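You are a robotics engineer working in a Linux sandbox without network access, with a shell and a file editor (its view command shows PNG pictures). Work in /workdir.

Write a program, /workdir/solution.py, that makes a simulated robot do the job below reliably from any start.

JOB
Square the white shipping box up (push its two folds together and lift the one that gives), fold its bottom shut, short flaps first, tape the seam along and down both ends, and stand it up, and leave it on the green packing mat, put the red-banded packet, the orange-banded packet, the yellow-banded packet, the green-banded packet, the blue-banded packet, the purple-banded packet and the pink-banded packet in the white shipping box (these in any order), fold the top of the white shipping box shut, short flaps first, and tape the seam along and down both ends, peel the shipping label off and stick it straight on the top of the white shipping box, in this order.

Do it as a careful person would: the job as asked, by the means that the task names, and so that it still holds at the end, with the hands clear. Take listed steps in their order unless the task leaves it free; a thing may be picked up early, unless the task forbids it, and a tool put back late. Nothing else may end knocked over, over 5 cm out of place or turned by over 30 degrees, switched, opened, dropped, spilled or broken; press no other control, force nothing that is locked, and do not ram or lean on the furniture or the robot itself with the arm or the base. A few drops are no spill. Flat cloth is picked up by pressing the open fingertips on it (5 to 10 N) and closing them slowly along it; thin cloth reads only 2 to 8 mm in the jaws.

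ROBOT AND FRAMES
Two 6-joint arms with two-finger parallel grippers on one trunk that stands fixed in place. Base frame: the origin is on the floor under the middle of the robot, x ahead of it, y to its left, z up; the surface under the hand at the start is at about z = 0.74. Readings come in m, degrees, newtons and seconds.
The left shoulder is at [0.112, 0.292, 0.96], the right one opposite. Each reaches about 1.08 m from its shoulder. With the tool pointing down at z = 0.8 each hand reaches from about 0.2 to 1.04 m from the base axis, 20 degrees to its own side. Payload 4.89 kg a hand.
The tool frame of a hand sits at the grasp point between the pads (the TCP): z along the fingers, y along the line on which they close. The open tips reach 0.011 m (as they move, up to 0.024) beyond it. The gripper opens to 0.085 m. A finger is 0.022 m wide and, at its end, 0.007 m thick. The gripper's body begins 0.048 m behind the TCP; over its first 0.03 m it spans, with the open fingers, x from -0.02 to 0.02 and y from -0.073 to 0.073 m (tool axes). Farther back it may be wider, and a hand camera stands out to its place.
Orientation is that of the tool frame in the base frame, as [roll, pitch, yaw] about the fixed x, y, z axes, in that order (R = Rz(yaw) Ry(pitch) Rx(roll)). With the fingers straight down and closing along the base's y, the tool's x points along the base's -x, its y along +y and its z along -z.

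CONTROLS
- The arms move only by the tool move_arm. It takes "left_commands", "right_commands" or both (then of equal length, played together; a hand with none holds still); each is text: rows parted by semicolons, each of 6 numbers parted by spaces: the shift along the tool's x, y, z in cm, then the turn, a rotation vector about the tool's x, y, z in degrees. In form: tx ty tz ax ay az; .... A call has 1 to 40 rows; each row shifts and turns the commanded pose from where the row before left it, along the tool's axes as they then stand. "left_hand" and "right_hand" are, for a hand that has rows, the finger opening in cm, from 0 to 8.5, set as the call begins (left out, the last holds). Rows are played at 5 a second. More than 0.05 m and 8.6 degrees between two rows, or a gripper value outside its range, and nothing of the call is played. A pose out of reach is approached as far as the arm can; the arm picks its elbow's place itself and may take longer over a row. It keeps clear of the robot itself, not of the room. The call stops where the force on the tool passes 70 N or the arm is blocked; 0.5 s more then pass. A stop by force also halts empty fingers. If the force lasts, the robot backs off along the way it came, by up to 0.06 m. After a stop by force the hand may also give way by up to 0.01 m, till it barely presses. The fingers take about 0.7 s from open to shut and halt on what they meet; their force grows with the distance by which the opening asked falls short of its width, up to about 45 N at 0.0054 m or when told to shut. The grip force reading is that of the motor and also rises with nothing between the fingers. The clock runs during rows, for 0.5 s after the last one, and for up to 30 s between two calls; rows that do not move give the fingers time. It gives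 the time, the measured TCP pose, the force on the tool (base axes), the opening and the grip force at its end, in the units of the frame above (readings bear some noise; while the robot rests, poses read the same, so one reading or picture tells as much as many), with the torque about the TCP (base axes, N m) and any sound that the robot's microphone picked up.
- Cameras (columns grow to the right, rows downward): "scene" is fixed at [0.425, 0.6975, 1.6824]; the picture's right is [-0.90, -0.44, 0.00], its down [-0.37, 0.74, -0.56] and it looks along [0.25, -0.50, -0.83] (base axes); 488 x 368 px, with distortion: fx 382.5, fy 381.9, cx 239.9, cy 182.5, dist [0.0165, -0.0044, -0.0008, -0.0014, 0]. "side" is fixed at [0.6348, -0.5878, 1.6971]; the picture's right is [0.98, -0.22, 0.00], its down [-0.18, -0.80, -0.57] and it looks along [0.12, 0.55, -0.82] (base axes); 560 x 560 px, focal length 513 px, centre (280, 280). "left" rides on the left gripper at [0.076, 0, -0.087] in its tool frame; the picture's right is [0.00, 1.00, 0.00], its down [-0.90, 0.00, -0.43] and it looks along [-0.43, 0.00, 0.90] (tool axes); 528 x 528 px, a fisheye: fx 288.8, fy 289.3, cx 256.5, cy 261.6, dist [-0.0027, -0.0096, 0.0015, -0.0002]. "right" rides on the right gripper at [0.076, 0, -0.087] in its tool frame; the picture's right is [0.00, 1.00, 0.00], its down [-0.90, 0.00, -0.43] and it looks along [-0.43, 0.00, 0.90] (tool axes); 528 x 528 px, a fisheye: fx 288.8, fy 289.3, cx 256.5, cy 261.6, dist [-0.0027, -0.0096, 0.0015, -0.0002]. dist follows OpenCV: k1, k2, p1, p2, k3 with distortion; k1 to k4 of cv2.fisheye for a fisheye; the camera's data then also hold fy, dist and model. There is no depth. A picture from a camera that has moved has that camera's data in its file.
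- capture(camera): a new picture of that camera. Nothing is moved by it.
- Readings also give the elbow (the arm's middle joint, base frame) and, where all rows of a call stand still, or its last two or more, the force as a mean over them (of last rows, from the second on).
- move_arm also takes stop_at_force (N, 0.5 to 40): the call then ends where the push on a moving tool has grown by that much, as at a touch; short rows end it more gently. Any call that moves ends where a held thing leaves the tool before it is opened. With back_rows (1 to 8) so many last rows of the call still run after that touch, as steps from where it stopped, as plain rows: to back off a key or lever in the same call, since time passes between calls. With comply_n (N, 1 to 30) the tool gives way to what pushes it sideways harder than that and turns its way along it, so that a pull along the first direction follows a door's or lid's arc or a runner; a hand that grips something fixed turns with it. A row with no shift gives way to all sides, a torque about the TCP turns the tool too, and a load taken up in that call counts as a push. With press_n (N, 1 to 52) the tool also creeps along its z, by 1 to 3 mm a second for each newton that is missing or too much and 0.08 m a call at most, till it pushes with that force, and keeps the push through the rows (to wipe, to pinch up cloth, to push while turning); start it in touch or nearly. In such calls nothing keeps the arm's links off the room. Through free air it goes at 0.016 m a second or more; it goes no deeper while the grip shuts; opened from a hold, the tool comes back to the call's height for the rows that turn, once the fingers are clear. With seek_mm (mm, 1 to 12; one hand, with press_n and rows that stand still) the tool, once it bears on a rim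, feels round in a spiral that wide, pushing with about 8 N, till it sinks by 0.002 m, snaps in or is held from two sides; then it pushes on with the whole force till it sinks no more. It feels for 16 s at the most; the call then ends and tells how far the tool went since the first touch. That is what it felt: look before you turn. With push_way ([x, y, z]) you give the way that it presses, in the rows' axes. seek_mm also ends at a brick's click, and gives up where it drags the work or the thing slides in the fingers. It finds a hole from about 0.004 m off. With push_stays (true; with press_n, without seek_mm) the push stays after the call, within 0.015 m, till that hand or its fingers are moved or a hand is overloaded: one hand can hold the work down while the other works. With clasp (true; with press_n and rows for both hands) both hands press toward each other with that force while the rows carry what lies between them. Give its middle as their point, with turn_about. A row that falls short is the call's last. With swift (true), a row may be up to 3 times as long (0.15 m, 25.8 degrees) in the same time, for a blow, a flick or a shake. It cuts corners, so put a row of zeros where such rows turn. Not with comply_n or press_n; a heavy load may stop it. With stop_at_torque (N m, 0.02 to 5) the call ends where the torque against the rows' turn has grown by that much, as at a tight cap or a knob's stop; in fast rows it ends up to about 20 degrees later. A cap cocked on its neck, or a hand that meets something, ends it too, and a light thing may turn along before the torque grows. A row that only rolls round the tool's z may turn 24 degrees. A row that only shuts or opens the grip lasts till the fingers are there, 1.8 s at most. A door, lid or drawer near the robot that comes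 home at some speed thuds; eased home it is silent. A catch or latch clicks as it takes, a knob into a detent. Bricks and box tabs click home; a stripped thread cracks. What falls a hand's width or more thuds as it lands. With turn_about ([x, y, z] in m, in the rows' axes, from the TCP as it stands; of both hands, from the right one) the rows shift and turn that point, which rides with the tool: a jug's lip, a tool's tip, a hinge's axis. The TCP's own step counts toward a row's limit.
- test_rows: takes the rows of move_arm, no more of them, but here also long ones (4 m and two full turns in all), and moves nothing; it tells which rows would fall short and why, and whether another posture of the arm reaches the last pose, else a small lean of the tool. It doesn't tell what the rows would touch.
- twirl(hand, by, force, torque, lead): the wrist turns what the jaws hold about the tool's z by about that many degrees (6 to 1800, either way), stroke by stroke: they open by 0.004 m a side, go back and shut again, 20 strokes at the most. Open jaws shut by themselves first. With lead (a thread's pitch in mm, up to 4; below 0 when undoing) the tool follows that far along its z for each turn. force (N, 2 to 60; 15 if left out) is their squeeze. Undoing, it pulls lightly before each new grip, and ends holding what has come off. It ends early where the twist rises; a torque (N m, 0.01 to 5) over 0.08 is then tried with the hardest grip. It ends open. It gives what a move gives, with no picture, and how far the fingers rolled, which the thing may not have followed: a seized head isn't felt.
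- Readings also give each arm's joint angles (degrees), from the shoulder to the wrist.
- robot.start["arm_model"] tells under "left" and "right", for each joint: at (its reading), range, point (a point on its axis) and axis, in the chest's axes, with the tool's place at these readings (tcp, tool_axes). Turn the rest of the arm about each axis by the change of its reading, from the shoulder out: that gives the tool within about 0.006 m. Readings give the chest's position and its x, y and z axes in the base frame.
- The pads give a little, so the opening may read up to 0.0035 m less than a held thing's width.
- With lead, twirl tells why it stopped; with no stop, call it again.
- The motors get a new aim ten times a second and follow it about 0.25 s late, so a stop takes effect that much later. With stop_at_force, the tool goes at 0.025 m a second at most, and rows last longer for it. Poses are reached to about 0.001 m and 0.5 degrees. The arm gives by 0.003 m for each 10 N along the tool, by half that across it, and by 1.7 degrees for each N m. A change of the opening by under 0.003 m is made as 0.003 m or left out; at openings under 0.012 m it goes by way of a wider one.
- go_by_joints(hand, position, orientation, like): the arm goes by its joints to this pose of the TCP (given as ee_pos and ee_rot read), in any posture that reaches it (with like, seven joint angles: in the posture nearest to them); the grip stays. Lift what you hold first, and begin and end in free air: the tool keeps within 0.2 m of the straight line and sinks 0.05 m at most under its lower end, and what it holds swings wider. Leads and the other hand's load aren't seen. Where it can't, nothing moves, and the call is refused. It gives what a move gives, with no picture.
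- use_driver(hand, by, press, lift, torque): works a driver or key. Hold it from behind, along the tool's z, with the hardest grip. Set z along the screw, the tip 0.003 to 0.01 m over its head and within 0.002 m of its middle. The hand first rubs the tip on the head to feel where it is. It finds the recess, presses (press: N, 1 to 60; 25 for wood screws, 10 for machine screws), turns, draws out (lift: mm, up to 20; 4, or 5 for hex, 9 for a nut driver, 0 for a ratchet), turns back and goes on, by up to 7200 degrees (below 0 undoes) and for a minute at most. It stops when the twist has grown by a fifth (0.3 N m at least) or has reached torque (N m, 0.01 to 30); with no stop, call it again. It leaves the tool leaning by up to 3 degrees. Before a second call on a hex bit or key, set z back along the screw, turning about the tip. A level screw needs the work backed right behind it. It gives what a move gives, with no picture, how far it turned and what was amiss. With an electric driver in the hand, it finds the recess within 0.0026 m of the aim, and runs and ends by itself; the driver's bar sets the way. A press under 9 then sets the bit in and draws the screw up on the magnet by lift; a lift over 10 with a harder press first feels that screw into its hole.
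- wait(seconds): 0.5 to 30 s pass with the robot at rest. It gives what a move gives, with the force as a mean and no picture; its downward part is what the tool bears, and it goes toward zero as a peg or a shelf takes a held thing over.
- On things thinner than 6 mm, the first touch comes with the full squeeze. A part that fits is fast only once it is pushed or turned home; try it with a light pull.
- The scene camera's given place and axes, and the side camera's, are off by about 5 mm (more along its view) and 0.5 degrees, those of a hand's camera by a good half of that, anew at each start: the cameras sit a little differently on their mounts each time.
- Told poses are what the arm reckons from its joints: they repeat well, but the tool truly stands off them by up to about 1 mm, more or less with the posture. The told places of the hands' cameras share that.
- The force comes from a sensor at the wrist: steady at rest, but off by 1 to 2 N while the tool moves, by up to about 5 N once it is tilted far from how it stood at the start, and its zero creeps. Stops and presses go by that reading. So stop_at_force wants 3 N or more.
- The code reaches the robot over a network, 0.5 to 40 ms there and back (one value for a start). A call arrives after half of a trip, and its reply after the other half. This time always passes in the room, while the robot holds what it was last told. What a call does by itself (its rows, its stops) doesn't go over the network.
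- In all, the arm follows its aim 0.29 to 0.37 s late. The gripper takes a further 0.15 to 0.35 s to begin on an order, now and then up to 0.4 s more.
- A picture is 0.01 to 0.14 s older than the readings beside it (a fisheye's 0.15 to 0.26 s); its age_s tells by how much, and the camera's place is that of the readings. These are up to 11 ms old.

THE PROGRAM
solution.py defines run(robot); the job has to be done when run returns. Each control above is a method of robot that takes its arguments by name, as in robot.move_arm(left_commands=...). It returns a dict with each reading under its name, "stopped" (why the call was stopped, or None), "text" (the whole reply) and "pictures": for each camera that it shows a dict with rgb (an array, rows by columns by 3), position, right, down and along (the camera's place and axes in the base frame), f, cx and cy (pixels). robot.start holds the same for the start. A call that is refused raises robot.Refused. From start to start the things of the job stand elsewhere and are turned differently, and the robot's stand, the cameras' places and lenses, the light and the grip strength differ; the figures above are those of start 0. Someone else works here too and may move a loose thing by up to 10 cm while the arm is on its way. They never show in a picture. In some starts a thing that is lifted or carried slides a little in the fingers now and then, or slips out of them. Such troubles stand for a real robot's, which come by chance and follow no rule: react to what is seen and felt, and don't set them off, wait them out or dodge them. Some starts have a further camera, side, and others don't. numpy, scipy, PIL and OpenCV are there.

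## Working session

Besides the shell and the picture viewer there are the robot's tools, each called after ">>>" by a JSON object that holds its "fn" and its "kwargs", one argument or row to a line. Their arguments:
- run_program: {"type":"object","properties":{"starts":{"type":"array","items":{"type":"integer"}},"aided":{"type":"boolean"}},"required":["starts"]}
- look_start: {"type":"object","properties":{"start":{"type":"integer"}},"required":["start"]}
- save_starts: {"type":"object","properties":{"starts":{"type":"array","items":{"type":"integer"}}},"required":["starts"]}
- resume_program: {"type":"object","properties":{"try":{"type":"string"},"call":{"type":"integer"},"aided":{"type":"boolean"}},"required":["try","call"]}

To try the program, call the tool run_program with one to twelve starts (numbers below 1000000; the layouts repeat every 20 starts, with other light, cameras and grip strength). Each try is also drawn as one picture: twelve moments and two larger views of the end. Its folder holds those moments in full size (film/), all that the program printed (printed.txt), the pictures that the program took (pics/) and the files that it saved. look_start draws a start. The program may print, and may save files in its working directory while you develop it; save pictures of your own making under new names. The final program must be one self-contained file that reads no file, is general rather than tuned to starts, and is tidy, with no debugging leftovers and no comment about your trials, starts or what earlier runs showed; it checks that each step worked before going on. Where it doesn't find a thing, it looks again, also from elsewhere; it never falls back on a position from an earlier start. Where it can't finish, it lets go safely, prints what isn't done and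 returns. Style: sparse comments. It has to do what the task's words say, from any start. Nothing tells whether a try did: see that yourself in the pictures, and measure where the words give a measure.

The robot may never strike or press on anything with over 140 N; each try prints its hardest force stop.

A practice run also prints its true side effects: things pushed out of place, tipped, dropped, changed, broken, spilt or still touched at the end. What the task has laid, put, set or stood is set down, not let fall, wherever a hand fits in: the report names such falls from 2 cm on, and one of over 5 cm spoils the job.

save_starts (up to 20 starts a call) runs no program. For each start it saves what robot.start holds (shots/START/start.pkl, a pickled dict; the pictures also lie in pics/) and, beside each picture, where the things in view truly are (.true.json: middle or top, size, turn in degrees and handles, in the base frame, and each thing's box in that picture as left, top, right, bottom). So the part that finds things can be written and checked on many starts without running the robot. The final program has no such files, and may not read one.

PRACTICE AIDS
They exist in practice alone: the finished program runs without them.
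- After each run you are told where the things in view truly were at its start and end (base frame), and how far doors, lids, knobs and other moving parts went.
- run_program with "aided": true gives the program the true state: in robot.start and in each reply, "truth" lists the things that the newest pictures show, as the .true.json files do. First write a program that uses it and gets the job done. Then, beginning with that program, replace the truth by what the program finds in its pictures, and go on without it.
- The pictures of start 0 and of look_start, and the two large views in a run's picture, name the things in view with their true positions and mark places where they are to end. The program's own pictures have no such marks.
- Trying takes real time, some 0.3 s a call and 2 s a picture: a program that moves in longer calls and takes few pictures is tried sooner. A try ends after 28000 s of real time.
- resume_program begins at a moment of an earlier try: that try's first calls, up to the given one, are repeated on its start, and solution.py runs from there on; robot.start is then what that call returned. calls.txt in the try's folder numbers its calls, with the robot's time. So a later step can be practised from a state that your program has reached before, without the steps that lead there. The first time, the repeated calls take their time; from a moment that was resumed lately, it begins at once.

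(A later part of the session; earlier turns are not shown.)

View /workdir/v/m.png

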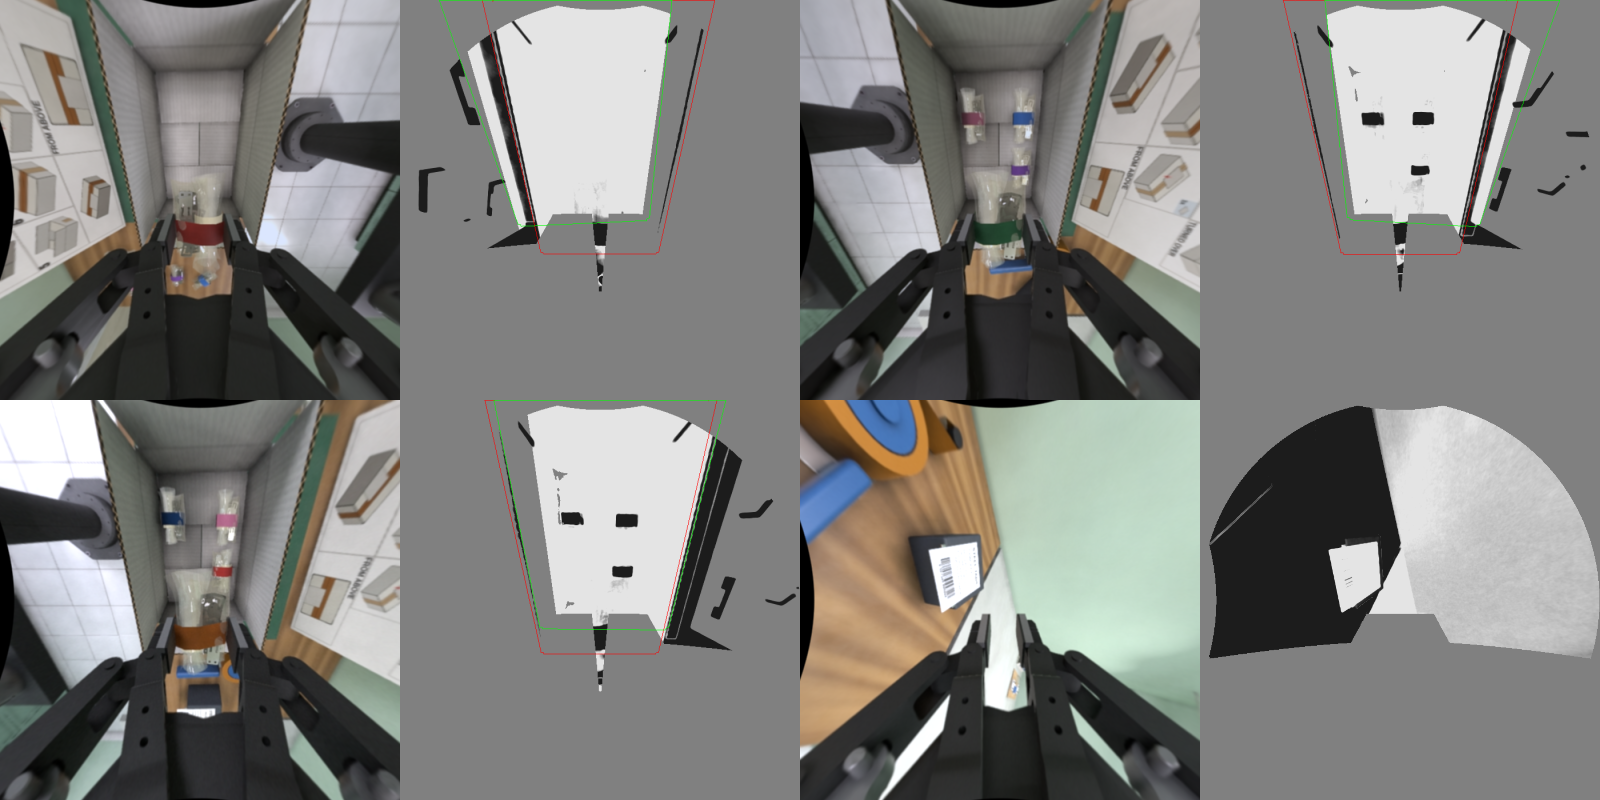

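```bash
cd /workdir && ls && wc -l src/*.py
```

```text
dev
pics
runs
shots
solution.py
src
start0
v
  147 src/a_geometry.py
  149 src/b_arms.py
  166 src/c_views.py
  211 src/d_eyes.py
  130 src/e_box.py
  120 src/f_tape.py
   79 src/g_packets.py
   52 src/h_label.py
  216 src/z_job.py
 1270 total
```

```bash
cd /workdir && cat src/a_geometry.py src/b_arms.py
```

```text
import re

import cv2
import numpy as np
from scipy.optimize import least_squares
from scipy.spatial.transform import Rotation

X, Y, Z = np.eye(3)
SIDE = {'left': 1, 'right': -1}
TABLE = 0.74
CLEAR = TABLE + 0.27

# The box, from the middle of its walls: half length, half width, half height, height of the shut face.
HALF_L, HALF_W, HALF_H, LID = 0.1335, 0.0885, 0.0505, 0.0525
FLAP = 0.086
OPEN_END = HALF_H + FLAP
FLAT_HALF = 0.217

# The tape gun as it lies: origin in its handle, x toward its head, z up.
ROLLER, ROLLER_RADIUS = np.array([0.2325, -0.0355, 0]), 0.012
ROLL, ROLL_RADIUS = np.array([0.125, 0.026, 0.024]), 0.055
GUN_HEIGHT = 0.029


class Trouble(Exception):
    """A step has failed."""


# ---------------------------------------------------------------- geometry

def sin(deg):
    return np.sin(np.radians(deg))


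def cos(deg):
    return np.cos(np.radians(deg))


def wrap(deg, period=360):
    return (deg + period / 2) % period - period / 2


def unit(v):
    v = np.asarray(v, float)
    return v / np.linalg.norm(v, axis=-1, keepdims=True)


def rot(axis, deg):
    return cv2.Rodrigues(unit(axis) * np.radians(deg))[0]


def frame(p=(0, 0, 0), R=np.eye(3)):
    M = np.eye(4)
    M[:3, :3], M[:3, 3] = R, p
    return M


def planar(x, y, z, yaw):
    return frame([x, y, z], rot(Z, yaw))


def yaw_of(M):
    return np.degrees(np.arctan2(M[1, 0], M[0, 0]))


def inv(M):
    return frame(-M[:3, :3].T @ M[:3, 3], M[:3, :3].T)


def apply(M, points):
    return np.asarray(points, float) @ M[:3, :3].T + M[:3, 3]


def shifted(M, by):
    return frame(by) @ M


def turn_between(A, B):
    return Rotation.from_matrix(A[:3, :3].T @ B[:3, :3]).as_rotvec(degrees=True)


def gap(A, B):
    return np.linalg.norm(A[:3, 3] - B[:3, 3]), np.linalg.norm(turn_between(A, B))


def tool(p, z, x):
    z = unit(z)
    y = unit(np.cross(z, x))
    return frame(p, np.c_[np.cross(y, z), y, z])


def fingertips(p, z, x, opening=0.0):
    """Tool pose that puts the middle of the fingertips at p."""
    return tool(np.asarray(p, float) - (0.024 - 0.013 * (opening / 0.085) ** 2.2) * unit(z), z, x)


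def touching(p, normal, z, x, out=0.0):
    """Tool pose whose shut fingertips touch a surface at p with their leading edge."""
    R = tool(p, z, x)[:3, :3]
    return fingertips(p + normal * (out + np.abs(normal @ R) @ [0.011, 0.007, 0]), z, x)


def wrist(hand, p, z):
    """The arm's stretch (1 when straight) and its wrist's axes for a tool at p along z."""
    c = p - 0.242 * z - [0.06, 0.42 * SIDE[hand], 0.96]
    heading = np.arctan2(c[1], c[0]) + SIDE[hand] * np.arcsin(min(1, 0.126 / np.hypot(c[0], c[1])))
    across = np.array([-np.sin(heading), np.cos(heading), 0])
    bend = unit(np.cross(z, across))
    joint = c - 0.1 * bend + 0.126 * SIDE[hand] * across
    return np.linalg.norm(joint) / 0.817, bend, across


def roll_of(hand, P):
    """The last joint's angle at tool pose P."""
    z, x = P[:3, 2], P[:3, 0]
    zero = -wrist(hand, P[:3, 3], z)[1]
    return np.degrees(np.arctan2(np.cross(zero, x) @ z, zero @ x))


def in_reach(hand, P):
    stretch, _, across = wrist(hand, P[:3, 3], P[:3, 2])
    return 0.25 < stretch < 0.985 and abs(roll_of(hand, P)) < 173 and abs(across @ P[:3, 2]) < 0.95


def within_reach(hand, P):
    """P, drawn toward the shoulder as far as the arm's length requires."""
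    inward = unit([0.06 - P[0, 3], 0.42 * SIDE[hand] - P[1, 3], 0])
    while wrist(hand, P[:3, 3], P[:3, 2])[0] > 0.975:
        P = shifted(P, 0.005 * inward)
    return P


def raised(hand, P, height):
    return within_reach(hand, shifted(P, (height - P[2, 3]) * Z)) if P[2, 3] < height else P


def blend(hand, A, B, s):
    """A pose between A and B; wide turns go the way that the last joint can."""
    p = A[:3, 3] + s * (B[:3, 3] - A[:3, 3])
    turn = turn_between(A, B)
    if np.linalg.norm(turn) < 30:
        return frame(p, A[:3, :3] @ cv2.Rodrigues(np.radians(turn) * s)[0])
    z = unit(A[:3, 2] + s * (B[:3, 2] - A[:3, 2]))
    roll = roll_of(hand, A) + s * (roll_of(hand, B) - roll_of(hand, A))
    return tool(p, z, rot(z, roll) @ -wrist(hand, p, z)[1])


# ---------------------------------------------------------------- arms

class Arms:
    def __init__(self, robot):
        self.robot = robot
        self.reply = robot.start
        self.aim = {hand: self.pose(hand) for hand in SIDE}

    def pose(self, hand):
        R = Rotation.from_euler('xyz', self.reply[hand + '_ee_rot'], degrees=True).as_matrix()
        return frame(self.reply[hand + '_ee_pos'], R)

    def force(self, hand):
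        return np.array(self.reply[hand + '_wrist_force'])

    def opening(self, hand):
        return self.reply[hand + '_gripper_width']

    def holds(self, hand):
        return self.reply[hand + '_grip_force'] > 8 and self.opening(hand) > 0.012

    def wait(self, seconds):
        self.reply = self.robot.wait(seconds=seconds)

    def rows(self, ways, step, turn):
        last = {hand: self.aim[hand] for hand in ways}
        rows = []
        for i in range(max(map(len, ways.values()))):
            goal = {hand: way[min(i, len(way) - 1)] for hand, way in ways.items()}
            if rows and all(np.allclose(last[hand], goal[hand]) for hand in ways):
                continue
            count = 1
            while True:
                part = [{hand: blend(hand, last[hand], goal[hand], k / count) for hand in ways}
                        for k in range(count + 1)]
                excess = max(np.max(np.divide(gap(a[hand], b[hand]), (step, turn)))
                             for a, b in zip(part, part[1:]) for hand in ways)
                if excess <= 1.001:
                    break
                count = max(count + 1, int(np.ceil(count * excess - 0.001)))
            rows += part[1:]
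            last = goal
        return rows

    def text(self, hand, rows):
        poses = [self.aim[hand]] + [row[hand] for row in rows]
        return ';'.join(' '.join('%.4f' % v for v in (*(inv(a) @ b)[:3, 3] * 100, *turn_between(a, b)))
                        for a, b in zip(poses, poses[1:]))

    def move(self, ways, step=0.04, turn=7.5, grip=None, still=0, touch=None, carrying=False):
        """Play the hands together through their waypoints. True if a touch of that many newtons ended it."""
        ways = {hand: [way] if isinstance(way, np.ndarray) else list(way) for hand, way in ways.items()}
        rows = self.rows(ways, step, turn)
        rows += rows[-1:] * still
        while rows:
            part = rows[:40]
            call = {hand + '_commands': self.text(hand, part) for hand in ways}
            call.update({hand + '_hand': 100 * grip for hand in ways if grip is not None})
            if touch:
                call['stop_at_force'] = touch
            try:
                self.reply = self.robot.move_arm(**call)
            except self.robot.Refused as refusal:
                raise Trouble(str(refusal)) from refusal
            stopped = self.reply['stopped']
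            short = 'out of reach' in self.reply['text']
            for hand in ways:
                self.aim[hand] = self.pose(hand) if stopped or short else part[-1][hand]
            if stopped and 'held thing' in stopped:
                if carrying:
                    raise Trouble('the load slipped out of the fingers')
                row = int(re.search(r'row (\d+)', stopped).group(1))
                rows = self.rows({hand: [r[hand] for r in rows[row - 1:]] for hand in ways}, step, turn)
            elif stopped and touch and 'blocked' not in stopped:
                return True
            elif stopped:
                raise Trouble(stopped)
            elif short and any(gap(self.aim[hand], part[-1][hand])[0] > 0.004 for hand in ways):
                trace(self.reply['text'][:300])
                raise Trouble('a pose is out of reach')
            else:
                rows = rows[40:]
        return False

    def go(self, hand, way, **options):
        return self.move({hand: way}, **options)

    def shift(self, hands, by, **options):
        return self.move({hand: shifted(self.aim[hand], by) for hand in hands}, **options)

    def grip(self, hand, opening):
        self.go(hand, self.aim[hand], grip=opening, still=5)

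    def press(self, hand, way, force, give, idle, reach):
        """Advance along way until the push against it has grown from idle to force; give is in m per newton."""
        gone = 0.0
        for _ in range(12):
            missing = force - (idle - self.force(hand)) @ unit(way)
            if abs(missing) < max(0.9, 0.1 * force):
                break
            stride = np.clip(missing * give, -0.006, 0.006)
            if gone + stride > reach:
                raise Trouble('the %s hand met nothing to press on' % hand)
            gone += stride
            self.shift([hand], unit(way) * stride, still=3)
        return gone

    def fly(self, ways, **options):
        """A move that ends at rest in free air, where the readings put right what adding up rows gets wrong."""
        self.move(ways, still=3, **options)
        self.aim.update({hand: self.pose(hand) for hand in ways})

    def travel(self, goals, **options):
        """Hands that are low rise first, and come down last."""
        self.fly({hand: [raised(hand, self.aim[hand], CLEAR), raised(hand, goal, CLEAR), goal]
                  for hand, goal in goals.items()}, **options)

    def lower(self, goals, touch, step=0.005, **options):
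        """A guarded move. True if it got there; a touch counts only when it comes again at the same place."""
        def left():
            return max(gap(self.aim[hand], goal)[0] for hand, goal in goals.items())

        best = np.inf
        while self.move(goals, step=step, touch=touch, **options):
            if left() > best - 0.003:
                return False
            best = left()
        return True

    def descend(self, goals, touch=10):
        if not self.lower(goals, touch, still=2):
            raise Trouble('a hand met something on its way down')

    def back_off(self):
        """Low hands draw back and rise together."""
        ways = {hand: [P @ frame(-0.015 * Z), within_reach(hand, shifted(P @ frame(-0.015 * Z), 0.13 * Z))]
                for hand, P in self.aim.items() if P[2, 3] < TABLE + 0.32}
        if ways:
            self.move(ways, step=0.015)

    @staticmethod
    def rest_pose(hand):
        return tool([0.48, 0.42 * SIDE[hand], 1.1], -Z, -X)

    def rest(self, hands=SIDE, grip=None):
        if grip or any(gap(self.aim[hand], self.rest_pose(hand))[0] > 0.01 for hand in hands):
            self.travel({hand: self.rest_pose(hand) for hand in hands}, grip=grip)
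```

```bash
cd /workdir && cat src/z_job.py src/g_packets.py src/h_label.py
```

```text
# ---------------------------------------------------------------- the job

class Job:
    def __init__(self, robot):
        self.arms = Arms(robot)
        self.eyes = Eyes(self.arms)
        self.shape, self.box = FLAT, None
        self.doubted = None
        self.gun_home = None

    def attempt(self, action, *arguments):
        """False, with the hands drawn back, if the action ran into trouble."""
        try:
            action(*arguments)
            return True
        except Trouble as trouble:
            print('Setback:', trouble)
            self.arms.back_off()
            return False

    def spot(self, shape, dx, dy, yaw=0):
        return placed(shape, self.eyes.mat[0, 3] + dx, self.eyes.mat[1, 3] + dy, yaw)

    def locate(self, *options):
        self.shape, self.box = self.eyes.find_box([*options, (self.shape, self.box)])

    def confirm(self, hands=SIDE):
        """A last look before the hands go down. A doubt that a full look has settled doesn't count again."""
        settled = self.doubted is not None and gap(self.doubted, self.box)[0] < 0.006
        if not settled and not self.eyes.box_is_at(self.shape, self.box, hands):
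            self.doubted = self.box
            raise Trouble('the box has moved')
        self.doubted = None

    def bring(self, dx, dy, yaw=0, distance=0.02, turn=5):
        """Have the box at that place on the mat."""
        goal = self.spot(self.shape, dx, dy, yaw)
        for _ in range(5):
            if np.all(np.less(gap(self.box, goal), (distance, turn))):
                return
            if self.attempt(drag_flat if self.shape is FLAT else carry, self.arms, self.box, goal, self.confirm):
                self.box = goal
            self.locate()
        raise Trouble('the box could not be brought into place')

    def advance(self, place, action, shape, goal=None):
        """Act on the box at that place until it is seen in the new shape."""
        for _ in range(4):
            self.bring(*place)
            self.attempt(action)
            self.locate((shape, self.box if goal is None else goal))
            if self.shape is shape:
                return
        raise Trouble('the box did not come into shape')

    def roll_over(self, shape, dx, dy):
        goal = self.spot(shape, dx, dy)
        self.advance((dx, dy, 0, 0.11, 15), lambda: carry(self.arms, self.box, goal, self.confirm, self.shape), shape, goal)

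    def toward_middle(self, depth):
        return np.clip(-self.eyes.mat[1, 3], -0.01 if depth == LID else -0.04, 0.04)

    def bring_askew(self, less=0):
        """To the place for the long flaps and the tape, where the arms clear each other and the leaflet."""
        x, y = self.eyes.mat[:2, 3]
        dx, dy = -0.07 - 0.15 * max(0, x - 0.75), np.clip(-y, -0.07, 0.04)
        self.bring(dx, dy, 44 - 62 * (x + dx - 0.75) + 100 * (y + dy) - less, 0.015, 3.3)

    def square(self):
        self.eyes.find_mat()
        self.box = self.spot(FLAT, 0, 0)
        self.locate()
        tube = lying(OPEN_END)
        self.advance((-0.06, -0.005, 0, 0.012, 4), lambda: square_up(self.arms, self.box, self.confirm),
                     tube, self.spot(tube, -0.06, 0.088))
        self.roll_over(standing(OPEN_END, 0, 0), -0.06, self.toward_middle(OPEN_END))

    def fold(self, depth, bend):
        half_shut, creased = standing(depth, 88, 0), standing(depth, 90, 50)
        for _ in range(3):
            self.advance((-0.06, self.toward_middle(depth), 0, 0.045, 10),
                         lambda: fold_short_flaps(self.arms, self.box, bend, self.confirm), half_shut)
            self.bring_askew(0 if depth == LID else 3)
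            self.attempt(fold_long_flaps, self.arms, self.box, self.confirm)
            self.locate((creased, self.box))
            if self.shape is creased:
                return
        raise Trouble('the long flaps do not close')

    def take_gun(self):
        gun = grip_gun(self.arms, self.eyes.find_gun(), self.eyes.gun_below)
        if self.gun_home is None:
            self.gun_home = gun
        lift_gun(self.arms, gun)

    def return_gun(self):
        for _ in range(4):
            if self.gun_home is None:
                return
            if self.arms.holds('right') or self.attempt(self.take_gun):
                self.arms.rest(['left'])
                if self.attempt(put_gun_back, self.arms, self.gun_home):
                    self.gun_home = None
        raise Trouble('the tape gun could not be put back')

    def tape(self, depth):
        shut = standing(depth, 90, 90)
        for _ in range(4):
            self.bring_askew()
            if self.attempt(self.take_gun):
                self.attempt(tape_seam, self.arms, self.box, self.eyes.hold_on_gun, lambda: self.confirm(['left']))
            self.return_gun()
            self.locate((shut, self.box))
            if self.shape is shut:
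                self.bring(*((-0.04, 0) if depth == LID else (-0.07, 0.02)))
                if self.eyes.tape_is_whole(self.box):
                    return
        raise Trouble('the tape does not cover the seam and both ends')

    def stand_up(self):
        self.roll_over(lying(LID), -0.055, 0.03)
        self.roll_over(standing(LID, 0, 0), -0.06, 0.025)

    def pack_one(self, name, packet, slots, waiting):
        def confirm():
            seen = self.eyes.packet_below(name, self.box)
            if seen is None or np.linalg.norm((seen - packet)[:2, 3]) > 0.025:
                raise Trouble('the %s-banded packet has moved' % name)
            return seen

        grasp = packet_grasp(packet, self.box)
        if grasp is not None:
            self.arms.travel({'left': shifted(grasp, 0.1 * Z)}, grip=0.061)
            packet = confirm()
            grasp = packet_grasp(packet, self.box)
        if grasp is None:
            drag_packet(self.arms, packet, apply(self.eyes.mat, [0, 0.4, 0]), lambda: None)
            return
        grip_packet(self.arms, grasp)
        try:
            way_out = stow_packet(self.arms, self.box, slots[0], lambda: self.confirm(['left']))
        except Trouble:
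            self.arms.wait(1)
            if self.arms.holds('left'):
                put_packet_back(self.arms, grasp)
            raise
        slots.pop(0)
        waiting.remove(name)
        self.arms.go('left', way_out, step=0.025)

    def pack(self):
        slots, waiting, packets = list(SLOTS), list(BANDS), {}
        for _ in range(3 * len(BANDS)):
            if not waiting:
                return self.locate()
            self.bring(-0.06, 0.02, 0, 0.03, 8)
            self.arms.rest(['right'])
            packets = packets or self.eyes.find_packets(waiting, self.box)
            if not packets:
                inside = self.eyes.packets_inside(self.box)
                waiting = [name for name in waiting if name not in inside]
                if waiting:
                    break
                continue
            name = min(packets, key=lambda name: packets[name][0, 3])
            if not self.attempt(self.pack_one, name, packets.pop(name), slots, waiting):
                self.locate()
        raise Trouble('not in the box: the packets banded ' + ', '.join(waiting))

    def stick_label(self):
        peel_label(self.arms, self.eyes.find_label(), self.eyes.label_below)
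        seen = self.eyes.find_box([(self.shape, self.box)], ['left'])[1]
        if np.any(np.greater(gap(seen, self.box), (0.01, 4))):
            self.box = seen
        self.arms.rest(['left'])
        lay_label(self.arms, self.box @ LABEL_SPOT)

    def label(self):
        for _ in range(3):
            self.bring(-0.04, 0)
            self.attempt(self.stick_label)
            self.locate()
            if self.eyes.label_is_on(self.box @ LABEL_SPOT):
                return self.bring(-0.04, 0, 0, 0.045, 30)
        raise Trouble('the label is not on the box')

    def steps(self):
        return [('square the box up', self.square),
                ('fold its bottom shut', lambda: self.fold(OPEN_END, 147)),
                ('tape its bottom', lambda: self.tape(OPEN_END)),
                ('stand it up', self.stand_up),
                ('put the packets in', self.pack),
                ('fold its top shut', lambda: self.fold(LID, 144)),
                ('tape its top', lambda: self.tape(LID)),
                ('stick the label on', self.label)]

    def retire(self):
        """Whatever a hand still holds is set down first."""
        self.arms.back_off()
        for hand in SIDE:
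            if self.arms.holds(hand):
                self.arms.go(hand, shifted(self.arms.aim[hand], (TABLE - self.arms.aim[hand][2, 3]) * Z), step=0.005, touch=6)
                self.arms.grip(hand, 0.06)
        self.arms.rest(grip=0.085)


def run(robot):
    job = Job(robot)
    steps = job.steps()
    try:
        while steps:
            steps[0][1]()
            steps.pop(0)
    except Trouble as trouble:
        print('Given up: %s. Not done: %s.' % (trouble, ', '.join(name for name, _ in steps)))
    job.attempt(job.retire)
# ---------------------------------------------------------------- packets

PACKET = np.array([0.094, 0.043, 0.02])
PACKET_GRASP = tool([0, 0, 0.028], -Z, X)
FLOOR = 0.007 - LID
# Places in the box (across, along, layer): flat, and out of the way of the short flaps when these are bent in.
SLOTS = [(x, y, 0) for x in (0.053, -0.056, -0.002) for y in (0.051, -0.051)] + [(0, 0, 1)]


def packet_grasp(packet, box):
    """Of the two grasps across the packet, one that is in reach and keeps the hand off the box."""
    def room(P):
        outline = apply(inv(box) @ P, block((-0.04, 0.04), (-0.06, 0.06), [0]).tolist() + [[0.1, 0, 0]])
        return np.max(abs(outline[:, :2]) - [HALF_W, HALF_L], axis=1).min()

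    options = [packet @ planar(0, 0, 0, turn) @ PACKET_GRASP for turn in (0, 180)]
    options = [P for P in options if in_reach('left', P) and in_reach('left', shifted(P, 0.1 * Z)) and room(P) > 0.003]
    return max(options, key=lambda P: 5000 * min(room(P), 0.04) - abs(roll_of('left', P)), default=None)


def drag_packet(arms, packet, goal, confirm):
    """Draw a packet that can't be grasped where it lies toward goal, under a fingertip."""
    way = unit((goal - packet[:3, 3]) * [1, 1, 0])
    lean = unit(packet[:2, 3] - [0.06, 0.42]) * 0.65 if np.hypot(*packet[:2, 3] - [0.06, 0.42]) > 0.8 else -0.4 * way[:2]

    def finger(height):
        return touching(packet[:3, 3] + (PACKET[2] + height) * Z, Z, [*lean, -1], -X)

    arms.travel({'left': within_reach('left', finger(0.1))}, grip=0)
    confirm()
    hold_down(arms, finger(0.02), finger(0), 0, 6)
    arms.shift(['left'], min(0.16, (goal - packet[:3, 3]) @ way) * way, step=0.012)
    arms.shift(['left'], 0.08 * Z)


def grip_packet(arms, grasp):
    arms.go('left', shifted(grasp, 0.035 * Z), grip=0.061)
    if not arms.lower({'left': grasp}, 10):
        raise Trouble('the fingers landed on a packet')
    arms.grip('left', 0.034)
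    if not 0.038 < arms.opening('left') < 0.048:
        arms.grip('left', 0.061)
        raise Trouble('the fingers missed a packet')


def put_packet_back(arms, grasp):
    arms.travel({'left': shifted(grasp, 0.03 * Z)}, step=0.025, carrying=True)
    arms.go('left', grasp, step=0.003, touch=6)
    arms.grip('left', 0.061)
    arms.shift(['left'], 0.08 * Z)


def stow_packet(arms, box, slot, confirm):
    """Beside a wall the hand leans inward; a packet that lands on its neighbour is tried again farther out."""
    x, y, layer = slot
    laid = planar(x, y, FLOOR + layer * PACKET[2], -90 if y >= 0 else 90)
    lean = 18 if x > 0.02 else -25 if x < -0.02 else 0
    edge = frame(laid[:3, 3] - np.sign(lean) * PACKET[1] / 2 * X)
    rolled = edge @ frame(R=rot(Y, -lean)) @ inv(edge)
    down = box @ rolled @ laid @ PACKET_GRASP
    level = box @ shifted(laid, [-x, -0.2 * y, 0.05]) @ PACKET_GRASP
    over = raised('left', level, CLEAR)
    arms.travel({'left': over}, step=0.025, carrying=True)
    confirm()
    if not arms.lower({'left': level}, 15, carrying=True):
        raise Trouble('the packet met something on its way into the box')
    for out in (0, 0.007, 0.014):
        goal = shifted(down, np.sign(y) * out * box[:3, 1])
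        arms.go('left', shifted(goal, 0.024 * Z), step=0.025, still=2, carrying=True)
        arms.lower({'left': shifted(goal, 0.001 * Z)}, 5, step=0.002, carrying=True)
        trace('short by', arms.aim['left'][2, 3] - down[2, 3]) if arms.aim['left'][2, 3] - down[2, 3] > 0.003 else 0
        if arms.aim['left'][2, 3] < goal[2, 3] + 0.008:
            break
    if not arms.holds('left'):
        raise Trouble('the packet slipped out of the fingers')
    arms.grip('left', 0.05)
    return [arms.aim['left'] @ frame(-0.025 * Z), level, over]


# ---------------------------------------------------------------- the label

LABEL_SPOT = planar(0.036, 0, LID, 90)


def pinch(label, x, height, pitch):
    """The right hand's pose for holding the label's near end by its faces."""
    return label @ fingertips([x, 0, height], [cos(pitch), 0, -sin(pitch)], Y)


def peel_label(arms, label, look):
    arms.travel({'right': pinch(label, -0.11, 0.12, 22)}, grip=0.022)
    seen = look()
    trace('label hover', None if seen is None else gap(seen, label))
    if seen is None or gap(seen, label)[0] > 0.018:
        raise Trouble('the label has moved')
    arms.go('right', pinch(label, -0.085, 0.008, 22), step=0.025, still=2)
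    if not arms.lower({'right': pinch(label, -0.046, 0.004, 22)}, 5):
        arms.go('right', [pinch(label, -0.1, 0.008, 22), pinch(label, -0.11, 0.12, 22)], step=0.02)
        raise Trouble('the fingers ran into the label feeder')
    arms.grip('right', 0)
    arms.go('right', [pinch(label, -0.045, 0.025, 22), pinch(label, -0.035, 0.07, 26), pinch(label, -0.03, 0.15, 35)],
            step=0.006)


def dab(arms, label, x, y=0.0):
    def finger(height):
        return touching(apply(label, [x, y, height]), Z, label[:3, :3] @ [-sin(20), 0, -cos(20)], -X)

    hold_down(arms, finger(0.012), finger(0), 0, 8)


def lay_label(arms, spot):
    """Lay the far end down first, pin it with the left hand, let go and press the rest on."""
    def held(height):
        return pinch(spot, 0.06 - np.sqrt(0.105 ** 2 - height ** 2), height, 35)

    arms.fly({'right': [shifted(held(0.085), 0.04 * Z), held(0.085)]}, step=0.02)
    arms.go('right', [held(height) for height in (0.07, 0.055, 0.04, 0.028, 0.017)], step=0.005, still=2)
    arms.travel({'left': fingertips(apply(spot, [0.06, 0, 0.08]), spot[:3, :3] @ [-sin(20), 0, -cos(20)], -X)}, grip=0)
    for x in (0.048, 0.024, 0):
        dab(arms, spot, x)
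        if x:
            arms.shift(['left'], 0.012 * Z)
    arms.grip('right', 0.018)
    arms.go('right', [pinch(spot, -0.09, 0.017, 35), pinch(spot, -0.14, 0.1, 35)], step=0.006)
    for x in (-0.024, -0.048):
        arms.shift(['left'], 0.025 * Z)
        dab(arms, spot, x)
    arms.shift(['left'], 0.1 * Z)
```

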